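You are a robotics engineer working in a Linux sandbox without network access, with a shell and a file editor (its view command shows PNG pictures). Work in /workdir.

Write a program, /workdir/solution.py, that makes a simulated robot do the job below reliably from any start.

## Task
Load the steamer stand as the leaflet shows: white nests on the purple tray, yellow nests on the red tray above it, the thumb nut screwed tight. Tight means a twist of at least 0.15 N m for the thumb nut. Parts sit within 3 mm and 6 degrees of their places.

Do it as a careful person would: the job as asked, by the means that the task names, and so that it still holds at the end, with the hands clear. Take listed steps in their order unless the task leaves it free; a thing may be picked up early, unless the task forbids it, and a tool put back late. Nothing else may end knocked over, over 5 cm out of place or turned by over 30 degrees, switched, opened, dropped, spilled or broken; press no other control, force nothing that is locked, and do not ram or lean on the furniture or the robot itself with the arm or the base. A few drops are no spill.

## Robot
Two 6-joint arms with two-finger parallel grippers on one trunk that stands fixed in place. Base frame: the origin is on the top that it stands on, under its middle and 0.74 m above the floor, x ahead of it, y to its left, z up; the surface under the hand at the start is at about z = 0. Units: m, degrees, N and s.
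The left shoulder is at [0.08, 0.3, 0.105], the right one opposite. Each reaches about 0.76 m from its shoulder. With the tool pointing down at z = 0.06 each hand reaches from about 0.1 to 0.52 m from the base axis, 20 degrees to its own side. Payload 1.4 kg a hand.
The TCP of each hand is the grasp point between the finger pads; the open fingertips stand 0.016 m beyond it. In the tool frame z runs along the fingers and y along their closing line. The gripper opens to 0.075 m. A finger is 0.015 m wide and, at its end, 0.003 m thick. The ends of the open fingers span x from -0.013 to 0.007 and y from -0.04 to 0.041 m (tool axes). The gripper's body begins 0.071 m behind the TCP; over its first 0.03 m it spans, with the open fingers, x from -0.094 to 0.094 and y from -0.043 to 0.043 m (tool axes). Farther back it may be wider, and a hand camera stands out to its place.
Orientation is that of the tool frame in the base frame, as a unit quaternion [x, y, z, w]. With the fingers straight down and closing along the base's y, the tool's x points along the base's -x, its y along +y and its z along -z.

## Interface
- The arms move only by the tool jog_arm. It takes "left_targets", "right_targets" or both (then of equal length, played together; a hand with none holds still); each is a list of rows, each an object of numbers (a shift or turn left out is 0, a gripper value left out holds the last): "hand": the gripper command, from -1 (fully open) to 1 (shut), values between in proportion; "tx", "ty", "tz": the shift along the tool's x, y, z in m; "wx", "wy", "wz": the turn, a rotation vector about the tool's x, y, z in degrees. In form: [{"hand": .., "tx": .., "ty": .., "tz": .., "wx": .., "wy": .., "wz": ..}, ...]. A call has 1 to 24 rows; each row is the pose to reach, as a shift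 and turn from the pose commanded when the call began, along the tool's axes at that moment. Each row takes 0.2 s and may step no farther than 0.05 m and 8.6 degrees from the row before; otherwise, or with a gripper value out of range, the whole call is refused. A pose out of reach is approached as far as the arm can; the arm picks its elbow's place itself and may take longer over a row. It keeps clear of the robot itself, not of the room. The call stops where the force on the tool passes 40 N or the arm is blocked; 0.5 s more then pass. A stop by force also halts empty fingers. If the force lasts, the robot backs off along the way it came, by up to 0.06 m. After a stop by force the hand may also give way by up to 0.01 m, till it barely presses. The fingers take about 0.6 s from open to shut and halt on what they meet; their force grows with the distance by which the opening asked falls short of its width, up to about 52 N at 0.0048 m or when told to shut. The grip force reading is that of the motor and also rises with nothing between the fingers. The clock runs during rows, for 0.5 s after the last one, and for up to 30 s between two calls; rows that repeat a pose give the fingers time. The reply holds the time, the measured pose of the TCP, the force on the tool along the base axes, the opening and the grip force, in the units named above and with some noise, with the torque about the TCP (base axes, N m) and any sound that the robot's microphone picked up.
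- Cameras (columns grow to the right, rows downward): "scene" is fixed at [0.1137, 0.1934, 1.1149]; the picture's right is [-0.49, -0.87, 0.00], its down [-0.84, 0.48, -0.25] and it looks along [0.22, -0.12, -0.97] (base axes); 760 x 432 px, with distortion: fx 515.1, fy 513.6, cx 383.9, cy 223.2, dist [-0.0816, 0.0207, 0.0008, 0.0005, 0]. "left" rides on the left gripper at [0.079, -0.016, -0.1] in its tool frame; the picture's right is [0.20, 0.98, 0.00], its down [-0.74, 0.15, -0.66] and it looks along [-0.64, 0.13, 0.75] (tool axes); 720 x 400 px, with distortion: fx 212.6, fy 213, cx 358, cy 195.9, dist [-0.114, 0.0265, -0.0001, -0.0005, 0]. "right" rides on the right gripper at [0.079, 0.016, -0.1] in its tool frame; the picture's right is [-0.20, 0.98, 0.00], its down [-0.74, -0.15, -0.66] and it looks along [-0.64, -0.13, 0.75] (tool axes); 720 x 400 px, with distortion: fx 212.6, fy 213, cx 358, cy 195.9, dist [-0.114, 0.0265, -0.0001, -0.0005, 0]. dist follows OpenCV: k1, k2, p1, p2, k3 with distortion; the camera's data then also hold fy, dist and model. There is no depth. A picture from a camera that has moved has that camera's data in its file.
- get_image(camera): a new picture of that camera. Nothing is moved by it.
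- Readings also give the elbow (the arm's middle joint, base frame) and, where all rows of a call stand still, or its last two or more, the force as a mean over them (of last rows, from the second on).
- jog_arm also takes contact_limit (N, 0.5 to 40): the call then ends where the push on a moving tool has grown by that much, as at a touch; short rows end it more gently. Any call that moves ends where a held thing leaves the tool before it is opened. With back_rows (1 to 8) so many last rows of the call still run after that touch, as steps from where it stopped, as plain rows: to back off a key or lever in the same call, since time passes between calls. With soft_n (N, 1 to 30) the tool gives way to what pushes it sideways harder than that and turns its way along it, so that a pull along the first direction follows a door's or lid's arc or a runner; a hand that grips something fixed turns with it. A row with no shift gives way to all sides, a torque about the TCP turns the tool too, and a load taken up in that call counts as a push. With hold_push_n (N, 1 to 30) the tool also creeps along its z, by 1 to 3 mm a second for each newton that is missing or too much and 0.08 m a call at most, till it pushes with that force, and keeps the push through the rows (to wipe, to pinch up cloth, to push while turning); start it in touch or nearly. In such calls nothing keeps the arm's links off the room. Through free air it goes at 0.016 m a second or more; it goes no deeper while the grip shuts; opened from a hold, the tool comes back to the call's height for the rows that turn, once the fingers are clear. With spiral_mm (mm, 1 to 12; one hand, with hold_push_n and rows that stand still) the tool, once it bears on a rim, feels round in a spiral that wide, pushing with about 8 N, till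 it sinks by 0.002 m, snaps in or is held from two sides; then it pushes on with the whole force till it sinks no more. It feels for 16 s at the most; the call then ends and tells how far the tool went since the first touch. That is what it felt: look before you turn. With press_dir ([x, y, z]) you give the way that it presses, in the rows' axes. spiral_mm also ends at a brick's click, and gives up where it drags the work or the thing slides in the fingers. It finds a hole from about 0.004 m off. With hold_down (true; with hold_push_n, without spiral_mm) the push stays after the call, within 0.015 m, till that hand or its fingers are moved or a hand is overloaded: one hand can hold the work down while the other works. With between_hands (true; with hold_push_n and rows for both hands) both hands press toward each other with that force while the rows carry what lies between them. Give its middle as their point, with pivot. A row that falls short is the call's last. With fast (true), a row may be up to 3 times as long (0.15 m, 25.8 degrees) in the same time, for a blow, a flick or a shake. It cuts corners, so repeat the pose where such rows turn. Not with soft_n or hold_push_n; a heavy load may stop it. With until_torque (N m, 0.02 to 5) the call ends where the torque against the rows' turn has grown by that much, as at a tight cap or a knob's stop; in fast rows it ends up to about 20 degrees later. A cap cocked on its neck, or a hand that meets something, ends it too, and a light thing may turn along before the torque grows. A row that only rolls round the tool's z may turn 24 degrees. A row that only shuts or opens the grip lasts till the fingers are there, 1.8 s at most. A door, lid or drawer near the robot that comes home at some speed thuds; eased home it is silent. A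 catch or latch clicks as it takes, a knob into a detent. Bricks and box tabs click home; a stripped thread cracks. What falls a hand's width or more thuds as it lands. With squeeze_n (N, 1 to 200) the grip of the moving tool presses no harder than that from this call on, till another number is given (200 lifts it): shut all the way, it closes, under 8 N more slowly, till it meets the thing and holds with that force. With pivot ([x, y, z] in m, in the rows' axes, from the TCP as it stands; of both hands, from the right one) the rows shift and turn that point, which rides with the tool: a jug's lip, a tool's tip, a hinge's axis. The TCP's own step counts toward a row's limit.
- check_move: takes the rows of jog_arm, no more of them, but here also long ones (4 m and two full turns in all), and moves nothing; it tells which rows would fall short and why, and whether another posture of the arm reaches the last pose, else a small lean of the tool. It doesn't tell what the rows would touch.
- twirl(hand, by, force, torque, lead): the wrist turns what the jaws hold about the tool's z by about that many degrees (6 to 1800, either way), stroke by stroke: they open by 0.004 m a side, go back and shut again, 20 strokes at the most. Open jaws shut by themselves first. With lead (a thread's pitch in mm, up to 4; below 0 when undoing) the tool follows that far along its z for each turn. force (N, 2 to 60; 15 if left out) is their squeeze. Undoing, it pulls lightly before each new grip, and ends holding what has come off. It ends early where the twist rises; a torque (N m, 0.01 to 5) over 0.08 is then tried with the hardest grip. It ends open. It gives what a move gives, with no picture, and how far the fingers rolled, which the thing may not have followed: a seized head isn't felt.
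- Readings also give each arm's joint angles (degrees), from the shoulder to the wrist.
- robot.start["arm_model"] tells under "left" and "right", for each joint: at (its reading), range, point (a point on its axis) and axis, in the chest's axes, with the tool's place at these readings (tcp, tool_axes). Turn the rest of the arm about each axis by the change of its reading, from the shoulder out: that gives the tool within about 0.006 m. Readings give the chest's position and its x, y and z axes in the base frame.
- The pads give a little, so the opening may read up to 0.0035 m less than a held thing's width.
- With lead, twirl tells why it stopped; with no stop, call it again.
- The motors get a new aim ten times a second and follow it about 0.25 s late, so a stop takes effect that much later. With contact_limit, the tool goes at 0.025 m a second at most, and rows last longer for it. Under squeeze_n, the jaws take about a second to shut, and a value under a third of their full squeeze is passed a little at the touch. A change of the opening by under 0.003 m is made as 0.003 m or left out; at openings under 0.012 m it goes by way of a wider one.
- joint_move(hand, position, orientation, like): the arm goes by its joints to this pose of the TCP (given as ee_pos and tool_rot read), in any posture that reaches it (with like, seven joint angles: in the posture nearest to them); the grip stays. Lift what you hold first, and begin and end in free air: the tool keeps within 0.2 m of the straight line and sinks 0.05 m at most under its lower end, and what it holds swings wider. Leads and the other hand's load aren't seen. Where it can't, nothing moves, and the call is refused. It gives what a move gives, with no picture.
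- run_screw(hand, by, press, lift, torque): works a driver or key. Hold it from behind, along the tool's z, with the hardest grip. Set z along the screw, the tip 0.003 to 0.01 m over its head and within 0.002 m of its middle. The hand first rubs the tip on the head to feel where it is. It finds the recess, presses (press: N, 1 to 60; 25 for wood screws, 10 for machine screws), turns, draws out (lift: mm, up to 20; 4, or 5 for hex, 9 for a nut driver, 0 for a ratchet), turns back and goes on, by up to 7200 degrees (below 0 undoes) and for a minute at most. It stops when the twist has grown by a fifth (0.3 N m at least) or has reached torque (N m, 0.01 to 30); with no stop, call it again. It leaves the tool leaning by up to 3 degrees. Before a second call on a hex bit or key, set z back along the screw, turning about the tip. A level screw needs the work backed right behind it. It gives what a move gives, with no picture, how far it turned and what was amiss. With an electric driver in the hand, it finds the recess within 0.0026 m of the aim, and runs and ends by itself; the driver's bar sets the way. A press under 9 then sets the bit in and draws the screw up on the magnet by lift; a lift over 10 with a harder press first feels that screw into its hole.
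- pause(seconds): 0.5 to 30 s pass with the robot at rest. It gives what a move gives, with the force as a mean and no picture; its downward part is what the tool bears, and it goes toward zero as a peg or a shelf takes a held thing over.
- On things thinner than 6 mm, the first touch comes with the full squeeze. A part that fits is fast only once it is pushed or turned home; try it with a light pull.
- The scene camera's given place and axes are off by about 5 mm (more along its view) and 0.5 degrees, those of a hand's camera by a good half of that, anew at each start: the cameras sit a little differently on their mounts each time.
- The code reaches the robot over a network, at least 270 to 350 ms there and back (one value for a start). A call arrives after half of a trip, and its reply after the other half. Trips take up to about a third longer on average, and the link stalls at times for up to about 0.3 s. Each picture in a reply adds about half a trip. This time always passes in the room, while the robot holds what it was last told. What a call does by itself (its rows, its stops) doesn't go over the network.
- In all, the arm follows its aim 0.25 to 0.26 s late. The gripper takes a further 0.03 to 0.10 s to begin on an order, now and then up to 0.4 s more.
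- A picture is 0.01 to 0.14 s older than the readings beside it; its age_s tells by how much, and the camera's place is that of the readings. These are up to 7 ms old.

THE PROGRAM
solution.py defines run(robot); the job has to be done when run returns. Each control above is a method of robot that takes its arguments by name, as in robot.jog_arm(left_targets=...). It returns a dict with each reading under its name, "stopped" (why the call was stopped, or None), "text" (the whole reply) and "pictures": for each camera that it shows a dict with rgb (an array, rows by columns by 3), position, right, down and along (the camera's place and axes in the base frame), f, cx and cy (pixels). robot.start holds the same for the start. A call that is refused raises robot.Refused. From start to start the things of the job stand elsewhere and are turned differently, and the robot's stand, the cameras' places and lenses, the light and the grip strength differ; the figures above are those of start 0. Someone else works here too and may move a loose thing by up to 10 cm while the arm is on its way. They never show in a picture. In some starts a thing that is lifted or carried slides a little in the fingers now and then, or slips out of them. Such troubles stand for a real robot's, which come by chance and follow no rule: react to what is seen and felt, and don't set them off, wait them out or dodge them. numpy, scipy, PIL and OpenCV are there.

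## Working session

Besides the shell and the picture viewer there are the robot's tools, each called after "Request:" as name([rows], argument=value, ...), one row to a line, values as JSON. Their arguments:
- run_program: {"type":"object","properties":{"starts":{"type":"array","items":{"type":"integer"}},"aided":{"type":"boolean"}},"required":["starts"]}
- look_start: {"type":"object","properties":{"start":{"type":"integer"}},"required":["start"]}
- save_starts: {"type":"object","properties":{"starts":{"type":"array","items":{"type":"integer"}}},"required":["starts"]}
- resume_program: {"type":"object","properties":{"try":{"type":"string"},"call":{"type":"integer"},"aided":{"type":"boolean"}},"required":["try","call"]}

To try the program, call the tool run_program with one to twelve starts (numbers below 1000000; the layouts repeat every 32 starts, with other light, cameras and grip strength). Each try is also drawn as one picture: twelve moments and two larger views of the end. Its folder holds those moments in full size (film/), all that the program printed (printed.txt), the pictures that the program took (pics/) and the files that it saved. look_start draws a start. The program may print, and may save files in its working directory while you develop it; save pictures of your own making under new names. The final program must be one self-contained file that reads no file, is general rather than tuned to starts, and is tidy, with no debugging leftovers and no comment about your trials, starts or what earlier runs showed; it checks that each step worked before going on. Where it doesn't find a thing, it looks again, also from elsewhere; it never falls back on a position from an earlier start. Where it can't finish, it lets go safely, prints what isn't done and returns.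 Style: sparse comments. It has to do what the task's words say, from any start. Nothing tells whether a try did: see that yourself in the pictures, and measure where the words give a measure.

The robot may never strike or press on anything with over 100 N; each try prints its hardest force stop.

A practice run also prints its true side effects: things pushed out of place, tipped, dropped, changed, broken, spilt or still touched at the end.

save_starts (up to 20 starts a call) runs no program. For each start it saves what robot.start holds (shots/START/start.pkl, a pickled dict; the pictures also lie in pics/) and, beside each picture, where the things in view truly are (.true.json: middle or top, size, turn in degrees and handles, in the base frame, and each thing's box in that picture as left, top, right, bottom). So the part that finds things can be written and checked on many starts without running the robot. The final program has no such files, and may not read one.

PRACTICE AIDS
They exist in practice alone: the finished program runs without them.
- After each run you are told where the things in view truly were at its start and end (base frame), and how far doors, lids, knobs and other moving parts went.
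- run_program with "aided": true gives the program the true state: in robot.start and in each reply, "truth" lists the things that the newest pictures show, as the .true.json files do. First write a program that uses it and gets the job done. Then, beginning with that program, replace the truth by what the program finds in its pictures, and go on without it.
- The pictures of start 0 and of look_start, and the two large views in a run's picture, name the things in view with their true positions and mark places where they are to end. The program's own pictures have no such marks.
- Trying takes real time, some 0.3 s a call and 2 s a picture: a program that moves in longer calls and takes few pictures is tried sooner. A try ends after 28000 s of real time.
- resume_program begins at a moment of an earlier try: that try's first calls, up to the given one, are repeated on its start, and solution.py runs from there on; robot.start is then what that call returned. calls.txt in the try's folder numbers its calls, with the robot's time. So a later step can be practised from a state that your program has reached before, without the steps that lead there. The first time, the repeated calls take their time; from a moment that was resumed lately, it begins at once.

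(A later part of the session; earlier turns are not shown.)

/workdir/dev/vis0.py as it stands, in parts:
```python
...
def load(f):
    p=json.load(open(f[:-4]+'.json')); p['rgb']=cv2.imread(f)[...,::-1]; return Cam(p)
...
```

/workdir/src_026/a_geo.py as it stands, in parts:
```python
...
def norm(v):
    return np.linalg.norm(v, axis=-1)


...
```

Request:
run_program(starts=[192,193,195,199,200,201,203,204,207,210,212,223], aided=true)

```text
start 192: the program ran to its end; ended at 1494 s after 696 calls; force stops 0; side effects: none; picture: runs/027_start192/film.png
truly, at the start (base frame, m): steamer stand middle [0.321, 0.129, 0.074], turned -85.0 degrees; purple lined steaming tray middle [0.339, 0.401, 0.025], turned -82.0 degrees; white noodle nest middle [0.138, 0.166, 0.009], turned -73.0 degrees; white noodle nest middle [0.494, 0.116, 0.009], turned -37.0 degrees; white noodle nest middle [0.524, 0.337, 0.009], turned 63.0 degrees; white noodle nest middle [0.613, 0.425, 0.009], turned 100.0 degrees; red lined steaming tray middle [0.266, -0.128, 0.025], turned 50.0 degrees; yellow noodle nest middle [0.46, -0.027, 0.009], turned -132.0 degrees; yellow noodle nest middle [0.506, -0.279, 0.009], turned -162.0 degrees; yellow noodle nest middle [0.472, -0.192, 0.009], turned -67.0 degrees; yellow noodle nest middle [0.609, -0.218, 0.009], turned -69.0 degrees; thumb nut middle [0.183, 0.264, 0.012], turned -162.0 degrees; plunger cap middle [0.375, 0.56, 0.011], turned 90.0 degrees; steamer leaflet middle [0.678, 0.122, 0.133], turned -89.0 degrees; stiff dough ball middle [0.265, 0.595, 0.023], turned 90.0 degrees; plunger peg middle [0.375, 0.635, 0.053], turned 90.0 degrees
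truly, at the end (base frame, m): purple lined steaming tray middle [0.321, 0.128, 0.057], turned -173.0 degrees; red lined steaming tray middle [0.32, 0.129, 0.107], turned 96.0 degrees; yellow noodle nest middle [0.377, 0.136, 0.097], turned -93.0 degrees; yellow noodle nest middle [0.325, 0.072, 0.097], turned -57.0 degrees; yellow noodle nest middle [0.262, 0.124, 0.097], turned -43.0 degrees; yellow noodle nest middle [0.314, 0.186, 0.097], turned -5.0 degrees; thumb nut middle [0.321, 0.129, 0.144], turned 125.0 degrees; stiff dough ball middle [0.265, 0.595, 0.023], turned 90.0 degrees; stiff dough ball middle [0.265, 0.655, 0.023], turned 90.0 degrees; stiff dough ball middle [0.265, 0.715, 0.023], turned 90.0 degrees; plunger peg middle [0.375, 0.635, 0.053], turned 90.0 degrees; plunger cap middle [0.375, 0.56, 0.011], turned 90.0 degrees
the right arm stopped: stopped in row 6 (right hand): the held thing left the tool; the commanded pose is now the measured one
the yellow nest has slipped out of the hand
The stand is loaded and the thumb nut is tight.

start 193: the program ran to its end; ended at 1375 s after 646 calls; force stops 0; side effects: none; picture: runs/027_start193/film.png
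truly, at the start (base frame, m): steamer stand middle [0.317, 0.025, 0.074], turned 3.0 degrees; purple lined steaming tray middle [0.251, 0.265, 0.025], turned 178.0 degrees; white noodle nest middle [0.432, 0.354, 0.009], turned 74.0 degrees; white noodle nest middle [0.459, 0.132, 0.009], turned -50.0 degrees; white noodle nest middle [0.423, 0.254, 0.009], turned 168.0 degrees; white noodle nest middle [0.535, 0.333, 0.009], turned -76.0 degrees; red lined steaming tray middle [0.248, -0.286, 0.025], turned -115.0 degrees; yellow noodle nest middle [0.436, -0.136, 0.009], turned -164.0 degrees; yellow noodle nest middle [0.594, -0.264, 0.009], turned 110.0 degrees; yellow noodle nest middle [0.478, -0.265, 0.009], turned -64.0 degrees; yellow noodle nest middle [0.561, -0.371, 0.009], turned -170.0 degrees; thumb nut middle [0.105, 0.018, 0.012], turned 106.0 degrees; plunger cap middle [0.325, 0.46, 0.011], turned 90.0 degrees; plunger peg middle [0.325, 0.535, 0.053], turned 90.0 degrees; stiff dough ball middle [0.215, 0.495, 0.023], turned 90.0 degrees; pale plunger bar middle [0.435, 0.59, 0.008], turned -91.0 degrees
truly, at the end (base frame, m): purple lined steaming tray middle [0.317, 0.026, 0.057], turned -177.0 degrees; red lined steaming tray middle [0.317, 0.025, 0.107], turned -84.0 degrees; yellow noodle nest middle [0.375, 0.031, 0.097], turned -125.0 degrees; yellow noodle nest middle [0.261, 0.019, 0.097], turned 69.0 degrees; yellow noodle nest middle [0.324, -0.032, 0.097], turned 44.0 degrees; yellow noodle nest middle [0.312, 0.083, 0.097], turned -95.0 degrees; thumb nut middle [0.317, 0.025, 0.144], turned 89.0 degrees; stiff dough ball middle [0.215, 0.555, 0.023], turned 90.0 degrees; stiff dough ball middle [0.215, 0.615, 0.023], turned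 90.0 degrees; stiff dough ball middle [0.215, 0.495, 0.023], turned 90.0 degrees; plunger peg middle [0.325, 0.535, 0.053], turned 90.0 degrees; knurled collar middle [0.325, 0.625, 0.007], turned 90.0 degrees; plunger cap middle [0.325, 0.46, 0.011], turned 90.0 degrees
The stand is loaded and the thumb nut is tight.

start 195: the program ran to its end; ended at 1512 s after 694 calls; force stops 0; side effects: none; picture: runs/027_start195/film.png
truly, at the start (base frame, m): steamer stand middle [0.345, 0.07, 0.074], turned -90.0 degrees; purple lined steaming tray middle [0.251, 0.308, 0.025], turned -27.0 degrees; white noodle nest middle [0.483, 0.11, 0.009], turned 53.0 degrees; white noodle nest middle [0.459, 0.221, 0.009], turned 120.0 degrees; white noodle nest middle [0.465, 0.353, 0.009], turned 58.0 degrees; white noodle nest middle [0.584, 0.4, 0.009], turned 173.0 degrees; red lined steaming tray middle [0.24, -0.141, 0.025], turned -173.0 degrees; yellow noodle nest middle [0.506, 0.017, 0.009], turned 91.0 degrees; yellow noodle nest middle [0.474, -0.115, 0.009], turned 114.0 degrees; yellow noodle nest middle [0.606, -0.196, 0.009], turned -67.0 degrees; yellow noodle nest middle [0.421, -0.214, 0.009], turned 101.0 degrees; thumb nut middle [0.215, 0.052, 0.012], turned 29.0 degrees; plunger cap middle [0.375, 0.51, 0.011], turned 90.0 degrees; stiff dough ball middle [0.265, 0.545, 0.023], turned 90.0 degrees; plunger peg middle [0.375, 0.585, 0.053], turned 90.0 degrees; steamer leaflet middle [0.674, 0.107, 0.133], turned -92.0 degrees
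truly, at the end (base frame, m): purple lined steaming tray middle [0.345, 0.07, 0.057], turned -89.0 degrees; red lined steaming tray middle [0.345, 0.07, 0.107], turned -180.0 degrees; yellow noodle nest middle [0.404, 0.07, 0.097], turned 68.0 degrees; yellow noodle nest middle [0.346, 0.013, 0.097], turned 90.0 degrees; yellow noodle nest middle [0.345, 0.127, 0.097], turned -6.0 degrees; yellow noodle nest middle [0.287, 0.07, 0.097], turned 113.0 degrees; thumb nut middle [0.345, 0.07, 0.144], turned 9.0 degrees; stiff dough ball middle [0.265, 0.545, 0.023], turned 90.0 degrees; stiff dough ball middle [0.265, 0.605, 0.023], turned 90.0 degrees; stiff dough ball middle [0.265, 0.665, 0.023], turned 90.0 degrees; plunger peg middle [0.375, 0.585, 0.053], turned 90.0 degrees; plunger cap middle [0.375, 0.51, 0.011], turned 90.0 degrees; knurled collar middle [0.375, 0.675, 0.007], turned 90.0 degrees
the yellow nest is not to be seen
The stand is loaded and the thumb nut is tight.

start 199: the program ran to its end; ended at 1343 s after 594 calls; force stops 0; side effects: none; picture: runs/027_start199/film.png
truly, at the start (base frame, m): steamer stand middle [0.345, 0.135, 0.074], turned -91.0 degrees; purple lined steaming tray middle [0.264, 0.367, 0.025], turned -25.0 degrees; white noodle nest middle [0.489, 0.299, 0.009], turned -20.0 degrees; white noodle nest middle [0.465, 0.397, 0.009], turned 111.0 degrees; white noodle nest middle [0.47, 0.526, 0.009], turned -125.0 degrees; white noodle nest middle [0.583, 0.439, 0.009], turned 146.0 degrees; red lined steaming tray middle [0.208, -0.094, 0.025], turned 161.0 degrees; yellow noodle nest middle [0.531, 0.13, 0.009], turned 82.0 degrees; yellow noodle nest middle [0.398, -0.038, 0.009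], turned 110.0 degrees; yellow noodle nest middle [0.41, -0.127, 0.009], turned -98.0 degrees; yellow noodle nest middle [0.646, -0.15, 0.009], turned -68.0 degrees; thumb nut middle [0.151, 0.073, 0.012], turned -25.0 degrees; steamer leaflet middle [0.678, 0.156, 0.133], turned -90.0 degrees; plunger cap middle [0.375, 0.61, 0.011], turned 90.0 degrees; stiff dough ball middle [0.265, 0.645, 0.023], turned 90.0 degrees; plunger peg middle [0.375, 0.685, 0.053], turned 90.0 degrees
truly, at the end (base frame, m): purple lined steaming tray middle [0.346, 0.134, 0.057], turned -91.0 degrees; red lined steaming tray middle [0.346, 0.134, 0.107], turned 179.0 degrees; yellow noodle nest middle [0.347, 0.191, 0.097], turned 76.0 degrees; yellow noodle nest middle [0.404, 0.133, 0.097], turned 110.0 degrees; yellow noodle nest middle [0.344, 0.075, 0.097], turned -72.0 degrees; yellow noodle nest middle [0.287, 0.136, 0.097], turned -45.0 degrees; thumb nut middle [0.345, 0.135, 0.144], turned -29.0 degrees; stiff dough ball middle [0.265, 0.645, 0.023], turned 90.0 degrees; stiff dough ball middle [0.265, 0.705, 0.023], turned 90.0 degrees; stiff dough ball middle [0.265, 0.765, 0.023], turned 90.0 degrees; plunger peg middle [0.375, 0.685, 0.053], turned 90.0 degrees; plunger cap middle [0.375, 0.61, 0.011], turned 90.0 degrees
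The stand is loaded and the thumb nut is tight.

start 200: the program ran to its end; ended at 1325 s after 604 calls; force stops 0; side effects: none; picture: runs/027_start200/film.png
truly, at the start (base frame, m): steamer stand middle [0.319, -0.144, 0.074], turned -89.0 degrees; purple lined steaming tray middle [0.229, 0.114, 0.025], turned 20.0 degrees; white noodle nest middle [0.467, -0.006, 0.009], turned 6.0 degrees; white noodle nest middle [0.408, 0.194, 0.009], turned -83.0 degrees; white noodle nest middle [0.49, 0.1, 0.009], turned 151.0 degrees; white noodle nest middle [0.506, 0.229, 0.009], turned 7.0 degrees; red lined steaming tray middle [0.268, -0.444, 0.025], turned 150.0 degrees; yellow noodle nest middle [0.466, -0.376, 0.009], turned 64.0 degrees; yellow noodle nest middle [0.49, -0.191, 0.009], turned 59.0 degrees; yellow noodle nest middle [0.614, -0.428, 0.009], turned -88.0 degrees; yellow noodle nest middle [0.583, -0.551, 0.009], turned -84.0 degrees; thumb nut middle [0.247, -0.268, 0.012], turned 65.0 degrees; plunger cap middle [0.375, 0.31, 0.011], turned 90.0 degrees; plunger peg middle [0.375, 0.385, 0.053], turned 90.0 degrees; stiff dough ball middle [0.265, 0.345, 0.023], turned 90.0 degrees; stiff dough ball middle [0.265, 0.405, 0.023], turned 90.0 degrees
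truly, at the end (base frame, m): steamer stand middle [0.319, -0.144, 0.074], turned -89.0 degrees; purple lined steaming tray middle [0.319, -0.144, 0.057], turned 0.0 degrees; white noodle nest middle [0.377, -0.144, 0.047], turned -34.0 degrees; white noodle nest middle [0.318, -0.087, 0.047], turned -150.0 degrees; white noodle nest middle [0.318, -0.203, 0.047], turned 175.0 degrees; white noodle nest middle [0.261, -0.145, 0.047], turned 60.0 degrees; red lined steaming tray middle [0.319, -0.144, 0.107], turned -177.0 degrees; yellow noodle nest middle [0.317, -0.086, 0.097], turned 124.0 degrees; yellow noodle nest middle [0.377, -0.141, 0.097], turned 41.0 degrees; yellow noodle nest middle [0.32, -0.202, 0.097], turned -25.0 degrees; yellow noodle nest middle [0.261, -0.146, 0.097], turned -38.0 degrees; thumb nut middle [0.319, -0.144, 0.144], turned 18.0 degrees; stiff dough ball middle [0.265, 0.465, 0.023], turned 90.0 degrees; stiff dough ball middle [0.265, 0.405, 0.023], turned 90.0 degrees; stiff dough ball middle [0.265, 0.345, 0.023], turned 90.0 degrees; six-sided die ring middle [0.27, 0.77, 0.018], turned -90.0 degrees
The stand is loaded and the thumb nut is tight.

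start 201: the program ran to its end; ended at 1370 s after 652 calls; force stops 0; side effects: none; picture: runs/027_start201/film.png
truly, at the start (base frame, m): steamer stand middle [0.345, -0.186, 0.074], turned -95.0 degrees; purple lined steaming tray middle [0.217, 0.05, 0.025], turned -71.0 degrees; white noodle nest middle [0.495, -0.18, 0.009], turned 90.0 degrees; white noodle nest middle [0.503, -0.097, 0.009], turned 2.0 degrees; white noodle nest middle [0.444, 0.048, 0.009], turned 166.0 degrees; white noodle nest middle [0.636, 0.047, 0.009], turned 177.0 degrees; red lined steaming tray middle [0.224, -0.488, 0.025], turned 171.0 degrees; yellow noodle nest middle [0.515, -0.275, 0.009], turned -123.0 degrees; yellow noodle nest middle [0.495, -0.368, 0.009], turned 130.0 degrees; yellow noodle nest middle [0.427, -0.51, 0.009], turned 157.0 degrees; yellow noodle nest middle [0.554, -0.61, 0.009], turned -107.0 degrees; thumb nut middle [0.335, -0.322, 0.012], turned 159.0 degrees; plunger peg middle [0.375, 0.285, 0.053], turned 90.0 degrees; plunger cap middle [0.375, 0.21, 0.011], turned 90.0 degrees; knurled collar middle [0.375, 0.375, 0.007], turned 90.0 degrees; pale plunger bar middle [0.485, 0.34, 0.008], turned -91.0 degrees
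truly, at the end (base frame, m): steamer stand middle [0.345, -0.186, 0.074], turned -95.0 degrees; purple lined steaming tray middle [0.344, -0.186, 0.057], turned -95.0 degrees; white noodle nest middle [0.403, -0.191, 0.047], turned 68.0 degrees; white noodle nest middle [0.34, -0.244, 0.047], turned -174.0 degrees; white noodle nest middle [0.288, -0.18, 0.047], turned 131.0 degrees; white noodle nest middle [0.348, -0.121, 0.05], turned 113.0 degrees; red lined steaming tray middle [0.345, -0.186, 0.107], turned -95.0 degrees; yellow noodle nest middle [0.35, -0.127, 0.097], turned -78.0 degrees; yellow noodle nest middle [0.404, -0.19, 0.097], turned 154.0 degrees; yellow noodle nest middle [0.288, -0.181, 0.097], turned -167.0 degrees; yellow noodle nest middle [0.341, -0.242, 0.097], turned -32.0 degrees; thumb nut middle [0.345, -0.186, 0.144], turned -171.0 degrees; stiff dough ball middle [0.265, 0.365, 0.023], turned 90.0 degrees; stiff dough ball middle [0.265, 0.305, 0.023], turned 90.0 degrees
The stand is loaded and the thumb nut is tight.

start 203: the program ran to its end; ended at 1343 s after 586 calls; force stops 0; side effects: none; picture: runs/027_start203/film.png
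truly, at the start (base frame, m): steamer stand middle [0.303, 0.063, 0.074], turned -2.0 degrees; purple lined steaming tray middle [0.275, 0.327, 0.025], turned -31.0 degrees; white noodle nest middle [0.442, 0.105, 0.009], turned 153.0 degrees; white noodle nest middle [0.483, 0.202, 0.009], turned 134.0 degrees; white noodle nest middle [0.533, 0.317, 0.009], turned -178.0 degrees; white noodle nest middle [0.616, 0.473, 0.009], turned -80.0 degrees; red lined steaming tray middle [0.268, -0.223, 0.025], turned -91.0 degrees; yellow noodle nest middle [0.121, 0.035, 0.009], turned -31.0 degrees; yellow noodle nest middle [0.488, -0.065, 0.009], turned 119.0 degrees; yellow noodle nest middle [0.452, -0.213, 0.009], turned 80.0 degrees; yellow noodle nest middle [0.401, -0.405, 0.009], turned -168.0 degrees; thumb nut middle [0.519, 0.035, 0.012], turned -125.0 degrees; plunger cap middle [0.375, 0.51, 0.011], turned 90.0 degrees; stiff dough ball middle [0.265, 0.545, 0.023], turned 90.0 degrees; plunger peg middle [0.375, 0.585, 0.053], turned 90.0 degrees; stiff dough ball middle [0.265, 0.605, 0.023], turned 90.0 degrees
truly, at the end (base frame, m): purple lined steaming tray middle [0.303, 0.063, 0.057], turned -89.0 degrees; red lined steaming tray middle [0.302, 0.064, 0.107], turned -91.0 degrees; yellow noodle nest middle [0.303, 0.123, 0.097], turned 94.0 degrees; yellow noodle nest middle [0.361, 0.064, 0.097], turned 128.0 degrees; yellow noodle nest middle [0.301, 0.007, 0.097], turned 135.0 degrees; yellow noodle nest middle [0.244, 0.066, 0.097], turned -127.0 degrees; thumb nut middle [0.303, 0.063, 0.144], turned -141.0 degrees; stiff dough ball middle [0.265, 0.545, 0.023], turned 90.0 degrees; stiff dough ball middle [0.265, 0.605, 0.023],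 turned 90.0 degrees; stiff dough ball middle [0.265, 0.665, 0.023], turned 90.0 degrees; plunger peg middle [0.375, 0.585, 0.053], turned 90.0 degrees; plunger cap middle [0.375, 0.51, 0.011], turned 90.0 degrees; knurled collar middle [0.375, 0.675, 0.007], turned 90.0 degrees
The stand is loaded and the thumb nut is tight.

start 204: the program ran to its end; ended at 1343 s after 624 calls; force stops 0; side effects: none; picture: runs/027_start204/film.png
truly, at the start (base frame, m): steamer stand middle [0.327, 0.16, 0.074], turned -93.0 degrees; purple lined steaming tray middle [0.275, 0.407, 0.025], turned 159.0 degrees; white noodle nest middle [0.646, 0.467, 0.009], turned 175.0 degrees; white noodle nest middle [0.473, 0.213, 0.009], turned 106.0 degrees; white noodle nest middle [0.474, 0.443, 0.009], turned 155.0 degrees; white noodle nest middle [0.464, 0.535, 0.009], turned 157.0 degrees; red lined steaming tray middle [0.238, -0.084, 0.025], turned -81.0 degrees; yellow noodle nest middle [0.163, 0.224, 0.009], turned -128.0 degrees; yellow noodle nest middle [0.463, -0.14, 0.009], turned -99.0 degrees; yellow noodle nest middle [0.472, -0.002, 0.009], turned 111.0 degrees; yellow noodle nest middle [0.584, -0.17, 0.009], turned 123.0 degrees; thumb nut middle [0.196, 0.134, 0.012], turned -95.0 degrees; steamer leaflet middle [0.663, 0.175, 0.133], turned -90.0 degrees; plunger cap middle [0.375, 0.61, 0.011], turned 90.0 degrees; stiff dough ball middle [0.265, 0.645, 0.023], turned 90.0 degrees; plunger peg middle [0.375, 0.685, 0.053], turned 90.0 degrees
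truly, at the end (base frame, m): purple lined steaming tray middle [0.327, 0.16, 0.057], turned 86.0 degrees; red lined steaming tray middle [0.327, 0.16, 0.107], turned -3.0 degrees; yellow noodle nest middle [0.385, 0.156, 0.097], turned 109.0 degrees; yellow noodle nest middle [0.323, 0.103, 0.097], turned -62.0 degrees; yellow noodle nest middle [0.331, 0.216, 0.097], turned 57.0 degrees; yellow noodle nest middle [0.269, 0.162, 0.097], turned 155.0 degrees; thumb nut middle [0.327, 0.16, 0.144], turned -106.0 degrees; stiff dough ball middle [0.265, 0.645, 0.023], turned 90.0 degrees; stiff dough ball middle [0.265, 0.705, 0.023], turned 90.0 degrees; stiff dough ball middle [0.265, 0.765, 0.023], turned 90.0 degrees; plunger peg middle [0.375, 0.685, 0.053], turned 90.0 degrees; plunger cap middle [0.375, 0.61, 0.011], turned 90.0 degrees
The stand is loaded and the thumb nut is tight.

start 207: the program ran to its end; ended at 1305 s after 623 calls; force stops 0; side effects: none; picture: runs/027_start207/film.png
truly, at the start (base frame, m): steamer stand middle [0.349, 0.071, 0.074], turned -89.0 degrees; purple lined steaming tray middle [0.238, 0.325, 0.025], turned 99.0 degrees; white noodle nest middle [0.166, 0.077, 0.009], turned -69.0 degrees; white noodle nest middle [0.422, 0.284, 0.009], turned 137.0 degrees; white noodle nest middle [0.526, 0.254, 0.009], turned 87.0 degrees; white noodle nest middle [0.54, 0.351, 0.009], turned -168.0 degrees; red lined steaming tray middle [0.251, -0.176, 0.025], turned -177.0 degrees; yellow noodle nest middle [0.499, 0.053, 0.009], turned -153.0 degrees; yellow noodle nest middle [0.513, -0.054, 0.009], turned 121.0 degrees; yellow noodle nest middle [0.474, -0.201, 0.009], turned -17.0 degrees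; yellow noodle nest middle [0.63, -0.246, 0.009], turned 48.0 degrees; thumb nut middle [0.144, -0.02, 0.012], turned 77.0 degrees; plunger cap middle [0.375, 0.51, 0.011], turned 90.0 degrees; stiff dough ball middle [0.265, 0.545, 0.023], turned 90.0 degrees; plunger peg middle [0.375, 0.585, 0.053], turned 90.0 degrees; stiff dough ball middle [0.265, 0.605, 0.023], turned 90.0 degrees
truly, at the end (base frame, m): purple lined steaming tray middle [0.349, 0.07, 0.057], turned 0.0 degrees; red lined steaming tray middle [0.349, 0.071, 0.107], turned -179.0 degrees; yellow noodle nest middle [0.408, 0.071, 0.097], turned 178.0 degrees; yellow noodle nest middle [0.348, 0.127, 0.097], turned -174.0 degrees; yellow noodle nest middle [0.349, 0.012, 0.097], turned 38.0 degrees; yellow noodle nest middle [0.291, 0.069, 0.097], turned 28.0 degrees; thumb nut middle [0.349, 0.071, 0.144], turned 84.0 degrees; stiff dough ball middle [0.265, 0.545, 0.023], turned 90.0 degrees; stiff dough ball middle [0.265, 0.605, 0.023], turned 90.0 degrees; stiff dough ball middle [0.265, 0.665, 0.023], turned 90.0 degrees; plunger peg middle [0.375, 0.585, 0.053], turned 90.0 degrees; plunger cap middle [0.375, 0.51, 0.011], turned 90.0 degrees
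The stand is loaded and the thumb nut is tight.

start 210: the program ran to its end; ended at 1447 s after 640 calls; force stops 0; side effects: none; picture: runs/027_start210/film.png
truly, at the start (base frame, m): steamer stand middle [0.363, 0.148, 0.074], turned -94.0 degrees; purple lined steaming tray middle [0.303, 0.384, 0.025], turned 67.0 degrees; white noodle nest middle [0.503, 0.208, 0.009], turned 78.0 degrees; white noodle nest middle [0.482, 0.29, 0.009], turned 101.0 degrees; white noodle nest middle [0.495, 0.425, 0.009], turned 123.0 degrees; white noodle nest middle [0.565, 0.579, 0.009], turned -15.0 degrees; red lined steaming tray middle [0.226, -0.118, 0.025], turned -74.0 degrees; yellow noodle nest middle [0.502, 0.049, 0.009], turned 67.0 degrees; yellow noodle nest middle [0.419, -0.196, 0.009], turned 19.0 degrees; yellow noodle nest middle [0.443, -0.096, 0.009], turned -156.0 degrees; yellow noodle nest middle [0.671, -0.13, 0.009], turned 122.0 degrees; thumb nut middle [0.216, 0.148, 0.012], turned 24.0 degrees; steamer leaflet middle [0.663, 0.176, 0.133], turned -92.0 degrees; plunger cap middle [0.375, 0.61, 0.011], turned 90.0 degrees; stiff dough ball middle [0.265, 0.645, 0.023], turned 90.0 degrees; plunger peg middle [0.375, 0.685, 0.053], turned 90.0 degrees
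truly, at the end (base frame, m): purple lined steaming tray middle [0.363, 0.147, 0.057], turned -5.0 degrees; white noodle nest middle [0.358, 0.09, 0.047], turned 18.0 degrees; white noodle nest middle [0.305, 0.153, 0.047], turned -64.0 degrees; red lined steaming tray middle [0.363, 0.147, 0.107], turned -4.0 degrees; yellow noodle nest middle [0.421, 0.143, 0.097], turned 39.0 degrees; yellow noodle nest middle [0.359, 0.09, 0.097], turned 55.0 degrees; yellow noodle nest middle [0.369, 0.205, 0.097], turned -171.0 degrees; yellow noodle nest middle [0.306, 0.152, 0.097], turned 99.0 degrees; thumb nut middle [0.363, 0.148, 0.144], turned -25.0 degrees; stiff dough ball middle [0.265, 0.645, 0.023], turned 90.0 degrees; stiff dough ball middle [0.265, 0.705, 0.023], turned 90.0 degrees; plunger peg middle [0.375, 0.685, 0.053], turned 90.0 degrees; plunger cap middle [0.375, 0.61, 0.011], turned 90.0 degrees
The stand is loaded and the thumb nut is tight.

start 212: the program ran to its end; ended at 1320 s after 617 calls; force stops 0; side effects: none; picture: runs/027_start212/film.png
truly, at the start (base frame, m): steamer stand middle [0.326, 0.059, 0.074], turned -85.0 degrees; purple lined steaming tray middle [0.25, 0.375, 0.025], turned 89.0 degrees; white noodle nest middle [0.51, 0.111, 0.009], turned -146.0 degrees; white noodle nest middle [0.409, 0.218, 0.009], turned 8.0 degrees; white noodle nest middle [0.481, 0.323, 0.009], turned 142.0 degrees; white noodle nest middle [0.636, 0.414, 0.009], turned 84.0 degrees; red lined steaming tray middle [0.267, -0.23, 0.025], turned 159.0 degrees; yellow noodle nest middle [0.485, 0.025, 0.009], turned 92.0 degrees; yellow noodle nest middle [0.51, -0.063, 0.009], turned 127.0 degrees; yellow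 noodle nest middle [0.467, -0.217, 0.009], turned 151.0 degrees; yellow noodle nest middle [0.645, -0.282, 0.009], turned 9.0 degrees; thumb nut middle [0.151, 0.058, 0.012], turned 177.0 degrees; plunger cap middle [0.375, 0.51, 0.011], turned 90.0 degrees; stiff dough ball middle [0.265, 0.545, 0.023], turned 90.0 degrees; plunger peg middle [0.375, 0.585, 0.053], turned 90.0 degrees; steamer leaflet middle [0.671, 0.09, 0.133], turned -91.0 degrees
truly, at the end (base frame, m): purple lined steaming tray middle [0.326, 0.059, 0.057], turned 5.0 degrees; red lined steaming tray middle [0.326, 0.059, 0.107], turned -85.0 degrees; yellow noodle nest middle [0.383, 0.065, 0.097], turned 107.0 degrees; yellow noodle nest middle [0.268, 0.054, 0.097], turned 147.0 degrees; yellow noodle nest middle [0.332, 0.002, 0.097], turned -146.0 degrees; yellow noodle nest middle [0.321, 0.117, 0.097], turned 83.0 degrees; thumb nut middle [0.326, 0.059, 0.144], turned -164.0 degrees; stiff dough ball middle [0.265, 0.545, 0.023], turned 90.0 degrees; stiff dough ball middle [0.265, 0.605, 0.023], turned 90.0 degrees; stiff dough ball middle [0.265, 0.665, 0.023], turned 90.0 degrees; plunger peg middle [0.375, 0.585, 0.053], turned 90.0 degrees; plunger cap middle [0.375, 0.51, 0.011], turned 90.0 degrees
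The stand is loaded and the thumb nut is tight.

start 223: the program ran to its end; ended at 1272 s after 598 calls; force stops 0; side effects: none; picture: runs/027_start223/film.png
truly, at the start (base frame, m): steamer stand middle [0.285, 0.183, 0.074], turned 94.0 degrees; purple lined steaming tray middle [0.215, 0.465, 0.025], turned -12.0 degrees; white noodle nest middle [0.395, 0.351, 0.009], turned 100.0 degrees; white noodle nest middle [0.391, 0.48, 0.009], turned -136.0 degrees; white noodle nest middle [0.493, 0.32, 0.009], turned -169.0 degrees; white noodle nest middle [0.663, 0.453, 0.009], turned -116.0 degrees; red lined steaming tray middle [0.314, -0.109, 0.025], turned -122.0 degrees; yellow noodle nest middle [0.425, 0.132, 0.009], turned 80.0 degrees; yellow noodle nest middle [0.5, 0.046, 0.009], turned -165.0 degrees; yellow noodle nest middle [0.594, -0.122, 0.009], turned 99.0 degrees; yellow noodle nest middle [0.637, -0.218, 0.009], turned 12.0 degrees; thumb nut middle [0.247, 0.308, 0.012], turned 158.0 degrees; steamer leaflet middle [0.657, 0.157, 0.133], turned -90.0 degrees; plunger cap middle [0.375, 0.61, 0.011], turned 90.0 degrees; stiff dough ball middle [0.265, 0.645, 0.023], turned 90.0 degrees; plunger peg middle [0.375, 0.685, 0.053], turned 90.0 degrees
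truly, at the end (base frame, m): purple lined steaming tray middle [0.284, 0.183, 0.057], turned -87.0 degrees; red lined steaming tray middle [0.285, 0.183, 0.107], turned -86.0 degrees; yellow noodle nest middle [0.343, 0.188, 0.097], turned 33.0 degrees; yellow noodle nest middle [0.281, 0.24, 0.097], turned 159.0 degrees; yellow noodle nest middle [0.288, 0.126, 0.097], turned 113.0 degrees; yellow noodle nest middle [0.227, 0.18, 0.097], turned 47.0 degrees; thumb nut middle [0.285, 0.183, 0.144], turned 55.0 degrees; stiff dough ball middle [0.265, 0.645, 0.023], turned 90.0 degrees; stiff dough ball middle [0.265, 0.705, 0.023], turned 90.0 degrees; stiff dough ball middle [0.265, 0.765, 0.023], turned 90.0 degrees; plunger peg middle [0.375, 0.685, 0.053], turned 90.0 degrees; plunger cap middle [0.375, 0.61, 0.011], turned 90.0 degrees
The stand is loaded and the thumb nut is tight.
```

```bash
cd /workdir && cp -r src src_027 && cat > dev/score.py <<'E'
import pickle,glob,sys,numpy as np,re
# true end state from the logged truth (aided runs): each pocket's last seen nest
for d in sorted(glob.glob('/workdir/runs/%s_*'%sys.argv[1])):
    st,L=pickle.load(open(d+'/log.pkl','rb'))
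    last={}
    for i,(n,k,r) in enumerate(L):
        T=r.get('truth') or []
        for tray,nest,z in (('purple l','white n',.047),('red l','yellow n',.097)):
            t=[x for x in T if x['name'].startswith(tray) and x['centre'][2]>.05 and x['centre'][2]<z+.012]
            if not t: continue
            t=t[0]; last[tray]=t
            for x in T:
                if x['name'].startswith(nest) and abs(x['centre'][2]-z)<.008 and np.hypot(*np.subtract(x['centre'],t['centre'])[:2])<.1:
                    a=np.radians(t['yaw']+np.arange(4)*90); P=np.array(t['centre'][:2])+.058*np.c_[np.cos(a),np.sin(a)]
                    dd=np.linalg.norm(P-x['centre'][:2],axis=1); last[nest,int(dd.argmin())]=(dd.min()*1000,(x['centre'][2]-z)*1000,x['tilt'],i+1)
        for x in T:
            if x['name'].startswith('thumb'): last['nut']=x
    out=[]
    for nest in('white n','yellow n'):
        for j in range(4):
            v=last.get((nest,j)); out.append('MISSING' if v is None else ('%.0f'%v[0] if v[0]<2.6 and abs(v[1])<1.5 and v[2]<3 else 'BAD(%.1f z%.0f t%d #%d)'%v))
        out.append('|')
    N=open(d+'/notes.txt').read()
    print(d.split('/')[-1],' '.join(out),'tray tilts',[last.get(k,{}).get('tilt') for k in('purple l','red l')],'nut z',last['nut']['centre'][2],'stud tries',N.count('on stud'),'lowered',N.count('lowered'),'troubles',re.findall(r'(#\d+) TROUBLE',N))
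E
python dev/score.py 027; python dev/score.py 026; grep -E "NEST|lowered|TROUBLE|chosen white" runs/027_start201/notes.txt | cut -c1-175 | head -32
```

```text
027_start192 0 1 1 1 | 1 1 1 1 | tray tilts [0, 0] nut z 0.144 stud tries 3 lowered 11 troubles ['#348']
027_start193 1 1 1 1 | 1 0 1 2 | tray tilts [0, 0] nut z 0.144 stud tries 3 lowered 9 troubles []
027_start195 0 0 1 1 | 0 1 1 1 | tray tilts [0, 0] nut z 0.144 stud tries 4 lowered 10 troubles ['#158']
027_start199 0 0 1 1 | 1 1 0 1 | tray tilts [0, 0] nut z 0.144 stud tries 3 lowered 8 troubles []
027_start200 0 1 1 1 | 1 2 0 1 | tray tilts [0, 0] nut z 0.144 stud tries 3 lowered 8 troubles []
027_start201 1 1 BAD(7.3 z3 t6 #652) 2 | 2 2 1 1 | tray tilts [0, 0] nut z 0.144 stud tries 4 lowered 11 troubles []
027_start203 1 1 1 1 | 1 1 1 1 | tray tilts [0, 0] nut z 0.144 stud tries 3 lowered 8 troubles []
027_start204 1 1 2 1 | 1 2 1 1 | tray tilts [0, 0] nut z 0.144 stud tries 3 lowered 10 troubles []
027_start207 1 1 1 1 | 1 1 1 2 | tray tilts [0, 0] nut z 0.144 stud tries 3 lowered 9 troubles []
027_start210 1 1 1 1 | 0 2 1 1 | tray tilts [0, 0] nut z 0.144 stud tries 3 lowered 9 troubles []
027_start212 1 1 2 1 | 1 1 0 0 | tray tilts [0, 0] nut z 0.144 stud tries 3 lowered 9 troubles []
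027_start223 1 1 0 0 | 1 1 1 1 | tray tilts [0, 0] nut z 0.144 stud tries 3 lowered 9 troubles []
026_start10 2 2 2 1 | 2 1 1 1 | tray tilts [0, 0] nut z 0.144 stud tries 4 lowered 12 troubles []
026_start110 1 1 1 0 | 1 1 1 1 | tray tilts [0, 0] nut z 0.144 stud tries 3 lowered 10 troubles []
026_start112 1 1 1 1 | 1 2 1 0 | tray tilts [0, 0] nut z 0.144 stud tries 3 lowered 8 troubles []
026_start120 1 1 1 0 | 1 1 1 1 | tray tilts [0, 0] nut z 0.144 stud tries 3 lowered 9 troubles ['#293']
026_start147 1 1 1 1 | 1 1 2 1 | tray tilts [0, 0] nut z 0.144 stud tries 4 lowered 10 troubles []
026_start150 1 1 1 0 | 1 1 1 0 | tray tilts [0, 0] nut z 0.016 stud tries 2 lowered 8 troubles ['#435', '#487', '#537', '#585', '#680', '#778', '#871', '#968']
026_start153 0 1 1 0 | 1 1 0 1 | tray tilts [0, 0] nut z 0.144 stud tries 3 lowered 8 troubles []
026_start23 1 1 1 2 | 1 1 2 1 | tray tilts [0, 0] nut z 0.144 stud tries 4 lowered 8 troubles []
026_start28 1 1 1 0 | 2 2 2 1 | tray tilts [0, 0] nut z 0.144 stud tries 11 lowered 9 troubles ['#500']
026_start4 1 1 1 1 | 1 1 1 0 | tray tilts [0, 0] nut z 0.144 stud tries 13 lowered 10 troubles ['#411', '#498', '#550', '#666', '#677']
026_start5 1 1 1 0 | 2 0 0 2 | tray tilts [0, 0] nut z 0.144 stud tries 3 lowered 8 troubles []
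026_start6 1 0 1 1 | 1 0 0 1 | tray tilts [0, 0] nut z 0.144 stud tries 5 lowered 9 troubles ['#391', '#467']
 334.6 #149 lowered [-5.85  0.84  0.14] [0.0, -0.5, 2.4]
 422.0 #197 chosen white right tilt 30 cost 1.5 [0.45 0.05 0.  ] -> [ 0.29 -0.18  0.04]
 465.8 #219 lowered [0.29 0.87 0.21] [-1.1, -1.5, 0.4]
 469.4 #222 NEST 81 90 [0.02 1.1  0.18] lean 1.2 TRUE [0.288, -0.18, 0.047] err [ 5.95 -3.18 -0.23] yaw 131/-6 tilt 0 TRUE [0.344, -0.186, 0.057] err [ 7.64 -3.    0.13] yaw -
 469.4 #222 chosen white right tilt -10 cost 1.8 [ 0.51 -0.1   0.  ] -> [ 0.35 -0.25  0.04]
 523.2 #248 lowered [-0.18 -0.03  0.22] [-2.6, 0.6, 0.3]
 526.2 #251 NEST 90 90 [-0.57  0.12  0.16] lean 0.3 TRUE [0.34, -0.244, 0.047] err [ 5.11 -2.2  -0.07] yaw -174/-6 tilt 0 TRUE [0.344, -0.186, 0.057] err [ 6.88 -2.51  0.34] y
 526.2 #251 chosen white right tilt 15 cost 1.9 [ 0.5  -0.19  0.  ] -> [ 0.41 -0.19  0.04]
 563.8 #273 lowered [ 0.15 -0.28  0.44] [-1.8, -0.5, 0.4]
 567.0 #276 NEST 67 71 [ 0.16 -0.53  0.09] lean 0.5 TRUE [0.403, -0.191, 0.047] err [ 6.33 -2.65 -0.08] yaw 68/-5 tilt 0 TRUE [0.344, -0.186, 0.057] err [ 7.6  -2.11  0.23] ya
 567.0 #276 chosen white left tilt 50 cost 3.6 [0.65 0.04 0.  ] -> [ 0.36 -0.13  0.04]
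 622.0 #304 lowered [ 1.44 -1.54  3.27] [-2.0, 1.1, -0.3]
 634.8 #311 lowered [ 1.56 -2.13  3.54] [-0.8, 0.9, 0.7]
 644.4 #316 lowered [ 0.02 -2.22  3.56] [0.4, 0.9, 0.3]
 647.7 #319 NEST 27 90 [ 1.56  0.25 -0.07] lean 2.4 TRUE [0.348, -0.121, 0.05] err [  8.47 -10.71  -3.4 ] yaw 113/-6 tilt 6 TRUE [0.344, -0.186, 0.057] err [ 6.33 -3.35  0.06]
 666.3 #324 NEST 32 32 [ 0.97  0.7  -0.01] lean 0.0 TRUE [0.287, -0.18, 0.047] err [ 6.9  -3.32 -0.35] yaw 131/-6 tilt 0 TRUE [0.344, -0.186, 0.057] err [ 7.6  -3.17 -0.05] ya
 666.3 #324 NEST 87 87 [ 0.13 -0.48  0.07] lean 0.2 TRUE [0.34, -0.244, 0.047] err [ 5.75 -2.87 -0.36] yaw -174/-6 tilt 0 TRUE [0.344, -0.186, 0.057] err [ 7.6  -3.17 -0.05] y
 666.3 #324 NEST 75 75 [ 0.5  -0.24  0.08] lean 0.3 TRUE [0.403, -0.191, 0.047] err [ 6.31 -4.02 -0.35] yaw 68/-6 tilt 0 TRUE [0.344, -0.186, 0.057] err [ 7.6  -3.17 -0.05] ya
 666.3 #324 NEST 34 39 [-0.62  6.79  0.15] lean 0.2 TRUE [0.348, -0.121, 0.05] err [  9.45 -10.47  -3.34] yaw 113/-6 tilt 6 TRUE [0.344, -0.186, 0.057] err [ 7.6  -3.17 -0.05]
 670.7 #327 NEST 47 54 [ 0.66  0.46 -0.06] lean 0.2 TRUE [0.287, -0.18, 0.047] err [ 6.82 -3.23 -0.35] yaw 131/-6 tilt 0 TRUE [0.344, -0.186, 0.057] err [ 7.53 -3.07 -0.06] ya
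 670.7 #327 NEST 66 66 [-0.02 -0.35  0.08] lean 0.1 TRUE [0.34, -0.244, 0.047] err [ 5.68 -2.78 -0.37] yaw -174/-6 tilt 0 TRUE [0.344, -0.186, 0.057] err [ 7.53 -3.07 -0.06] y
 670.7 #327 NEST 87 90 [ 0.35 -0.04  0.1 ] lean 0.3 TRUE [0.403, -0.191, 0.047] err [ 6.23 -3.91 -0.37] yaw 68/-6 tilt 0 TRUE [0.344, -0.186, 0.057] err [ 7.53 -3.07 -0.06] ya
 670.7 #327 NEST 16 25 [-2.57  1.82 -0.02] lean 0.0 TRUE [0.348, -0.121, 0.05] err [  9.37 -10.37  -3.35] yaw 113/-6 tilt 6 TRUE [0.344, -0.186, 0.057] err [ 7.53 -3.07 -0.06]
 792.7 #389 lowered [-0.18  0.05 -0.66] [-2.2, -0.3, -0.2]
 796.0 #392 NEST 77 90 [0.41 0.68 0.23] lean 0.4 TRUE [0.288, -0.18, 0.096] err [ 6.59 -2.56  0.75] yaw -168/174 tilt 1 TRUE [0.345, -0.186, 0.107] err [ 7.23 -2.93  0.1 ] yaw
 835.6 #416 lowered [ 0.09 -0.39 -0.06] [-0.9, 0.0, -0.2]
 838.9 #419 NEST 47 76 [-0.97  0.32  0.28] lean 0.2 TRUE [0.403, -0.19, 0.097] err [ 6.79 -4.63  0.11] yaw 154/174 tilt 0 TRUE [0.345, -0.186, 0.107] err [ 7.06 -2.71  0.22] y
 880.6 #442 lowered [-0.36 -0.26 -0.77] [-0.7, 1.4, -0.7]
 883.9 #445 NEST 62 90 [0.76 1.19 0.29] lean 0.3 TRUE [0.341, -0.242, 0.097] err [ 4.89 -4.25 -0.22] yaw -32/174 tilt 0 TRUE [0.345, -0.186, 0.107] err [ 6.64 -2.54  0.11] yaw
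 926.5 #468 lowered [-0.49  0.64  0.16] [-0.8, -0.4, 0.6]
 930.0 #471 NEST 62 82 [0.26 0.68 0.33] lean 0.2 TRUE [0.35, -0.128, 0.097] err [ 7.39 -2.8  -0.3 ] yaw -78/175 tilt 0 TRUE [0.345, -0.186, 0.107] err [ 7.   -2.55  0.03] yaw 
1355.6 #647 NEST 30 36 [1.58 0.43 0.09] lean 0.1 TRUE [0.288, -0.181, 0.097] err [ 6.36 -2.2  -0.19] yaw -167/175 tilt 0 TRUE [0.345, -0.186, 0.107] err [ 7.12 -2.57  0.08] ya
```

```bash
cd /workdir && ls && wc -l src/*.py
```

```text
dev
pics
runs
shots
solution.py
src
src_020
src_021
src_026
src_027
start0
   134 src/a_geo.py
   294 src/b_arm.py
   315 src/c_see.py
    86 src/d_map.py
   202 src/e_room.py
   293 src/f_eyes.py
   179 src/g_plan.py
   278 src/h_hands.py
   110 src/i_nut.py
   172 src/j_job.py
  2063 total
```

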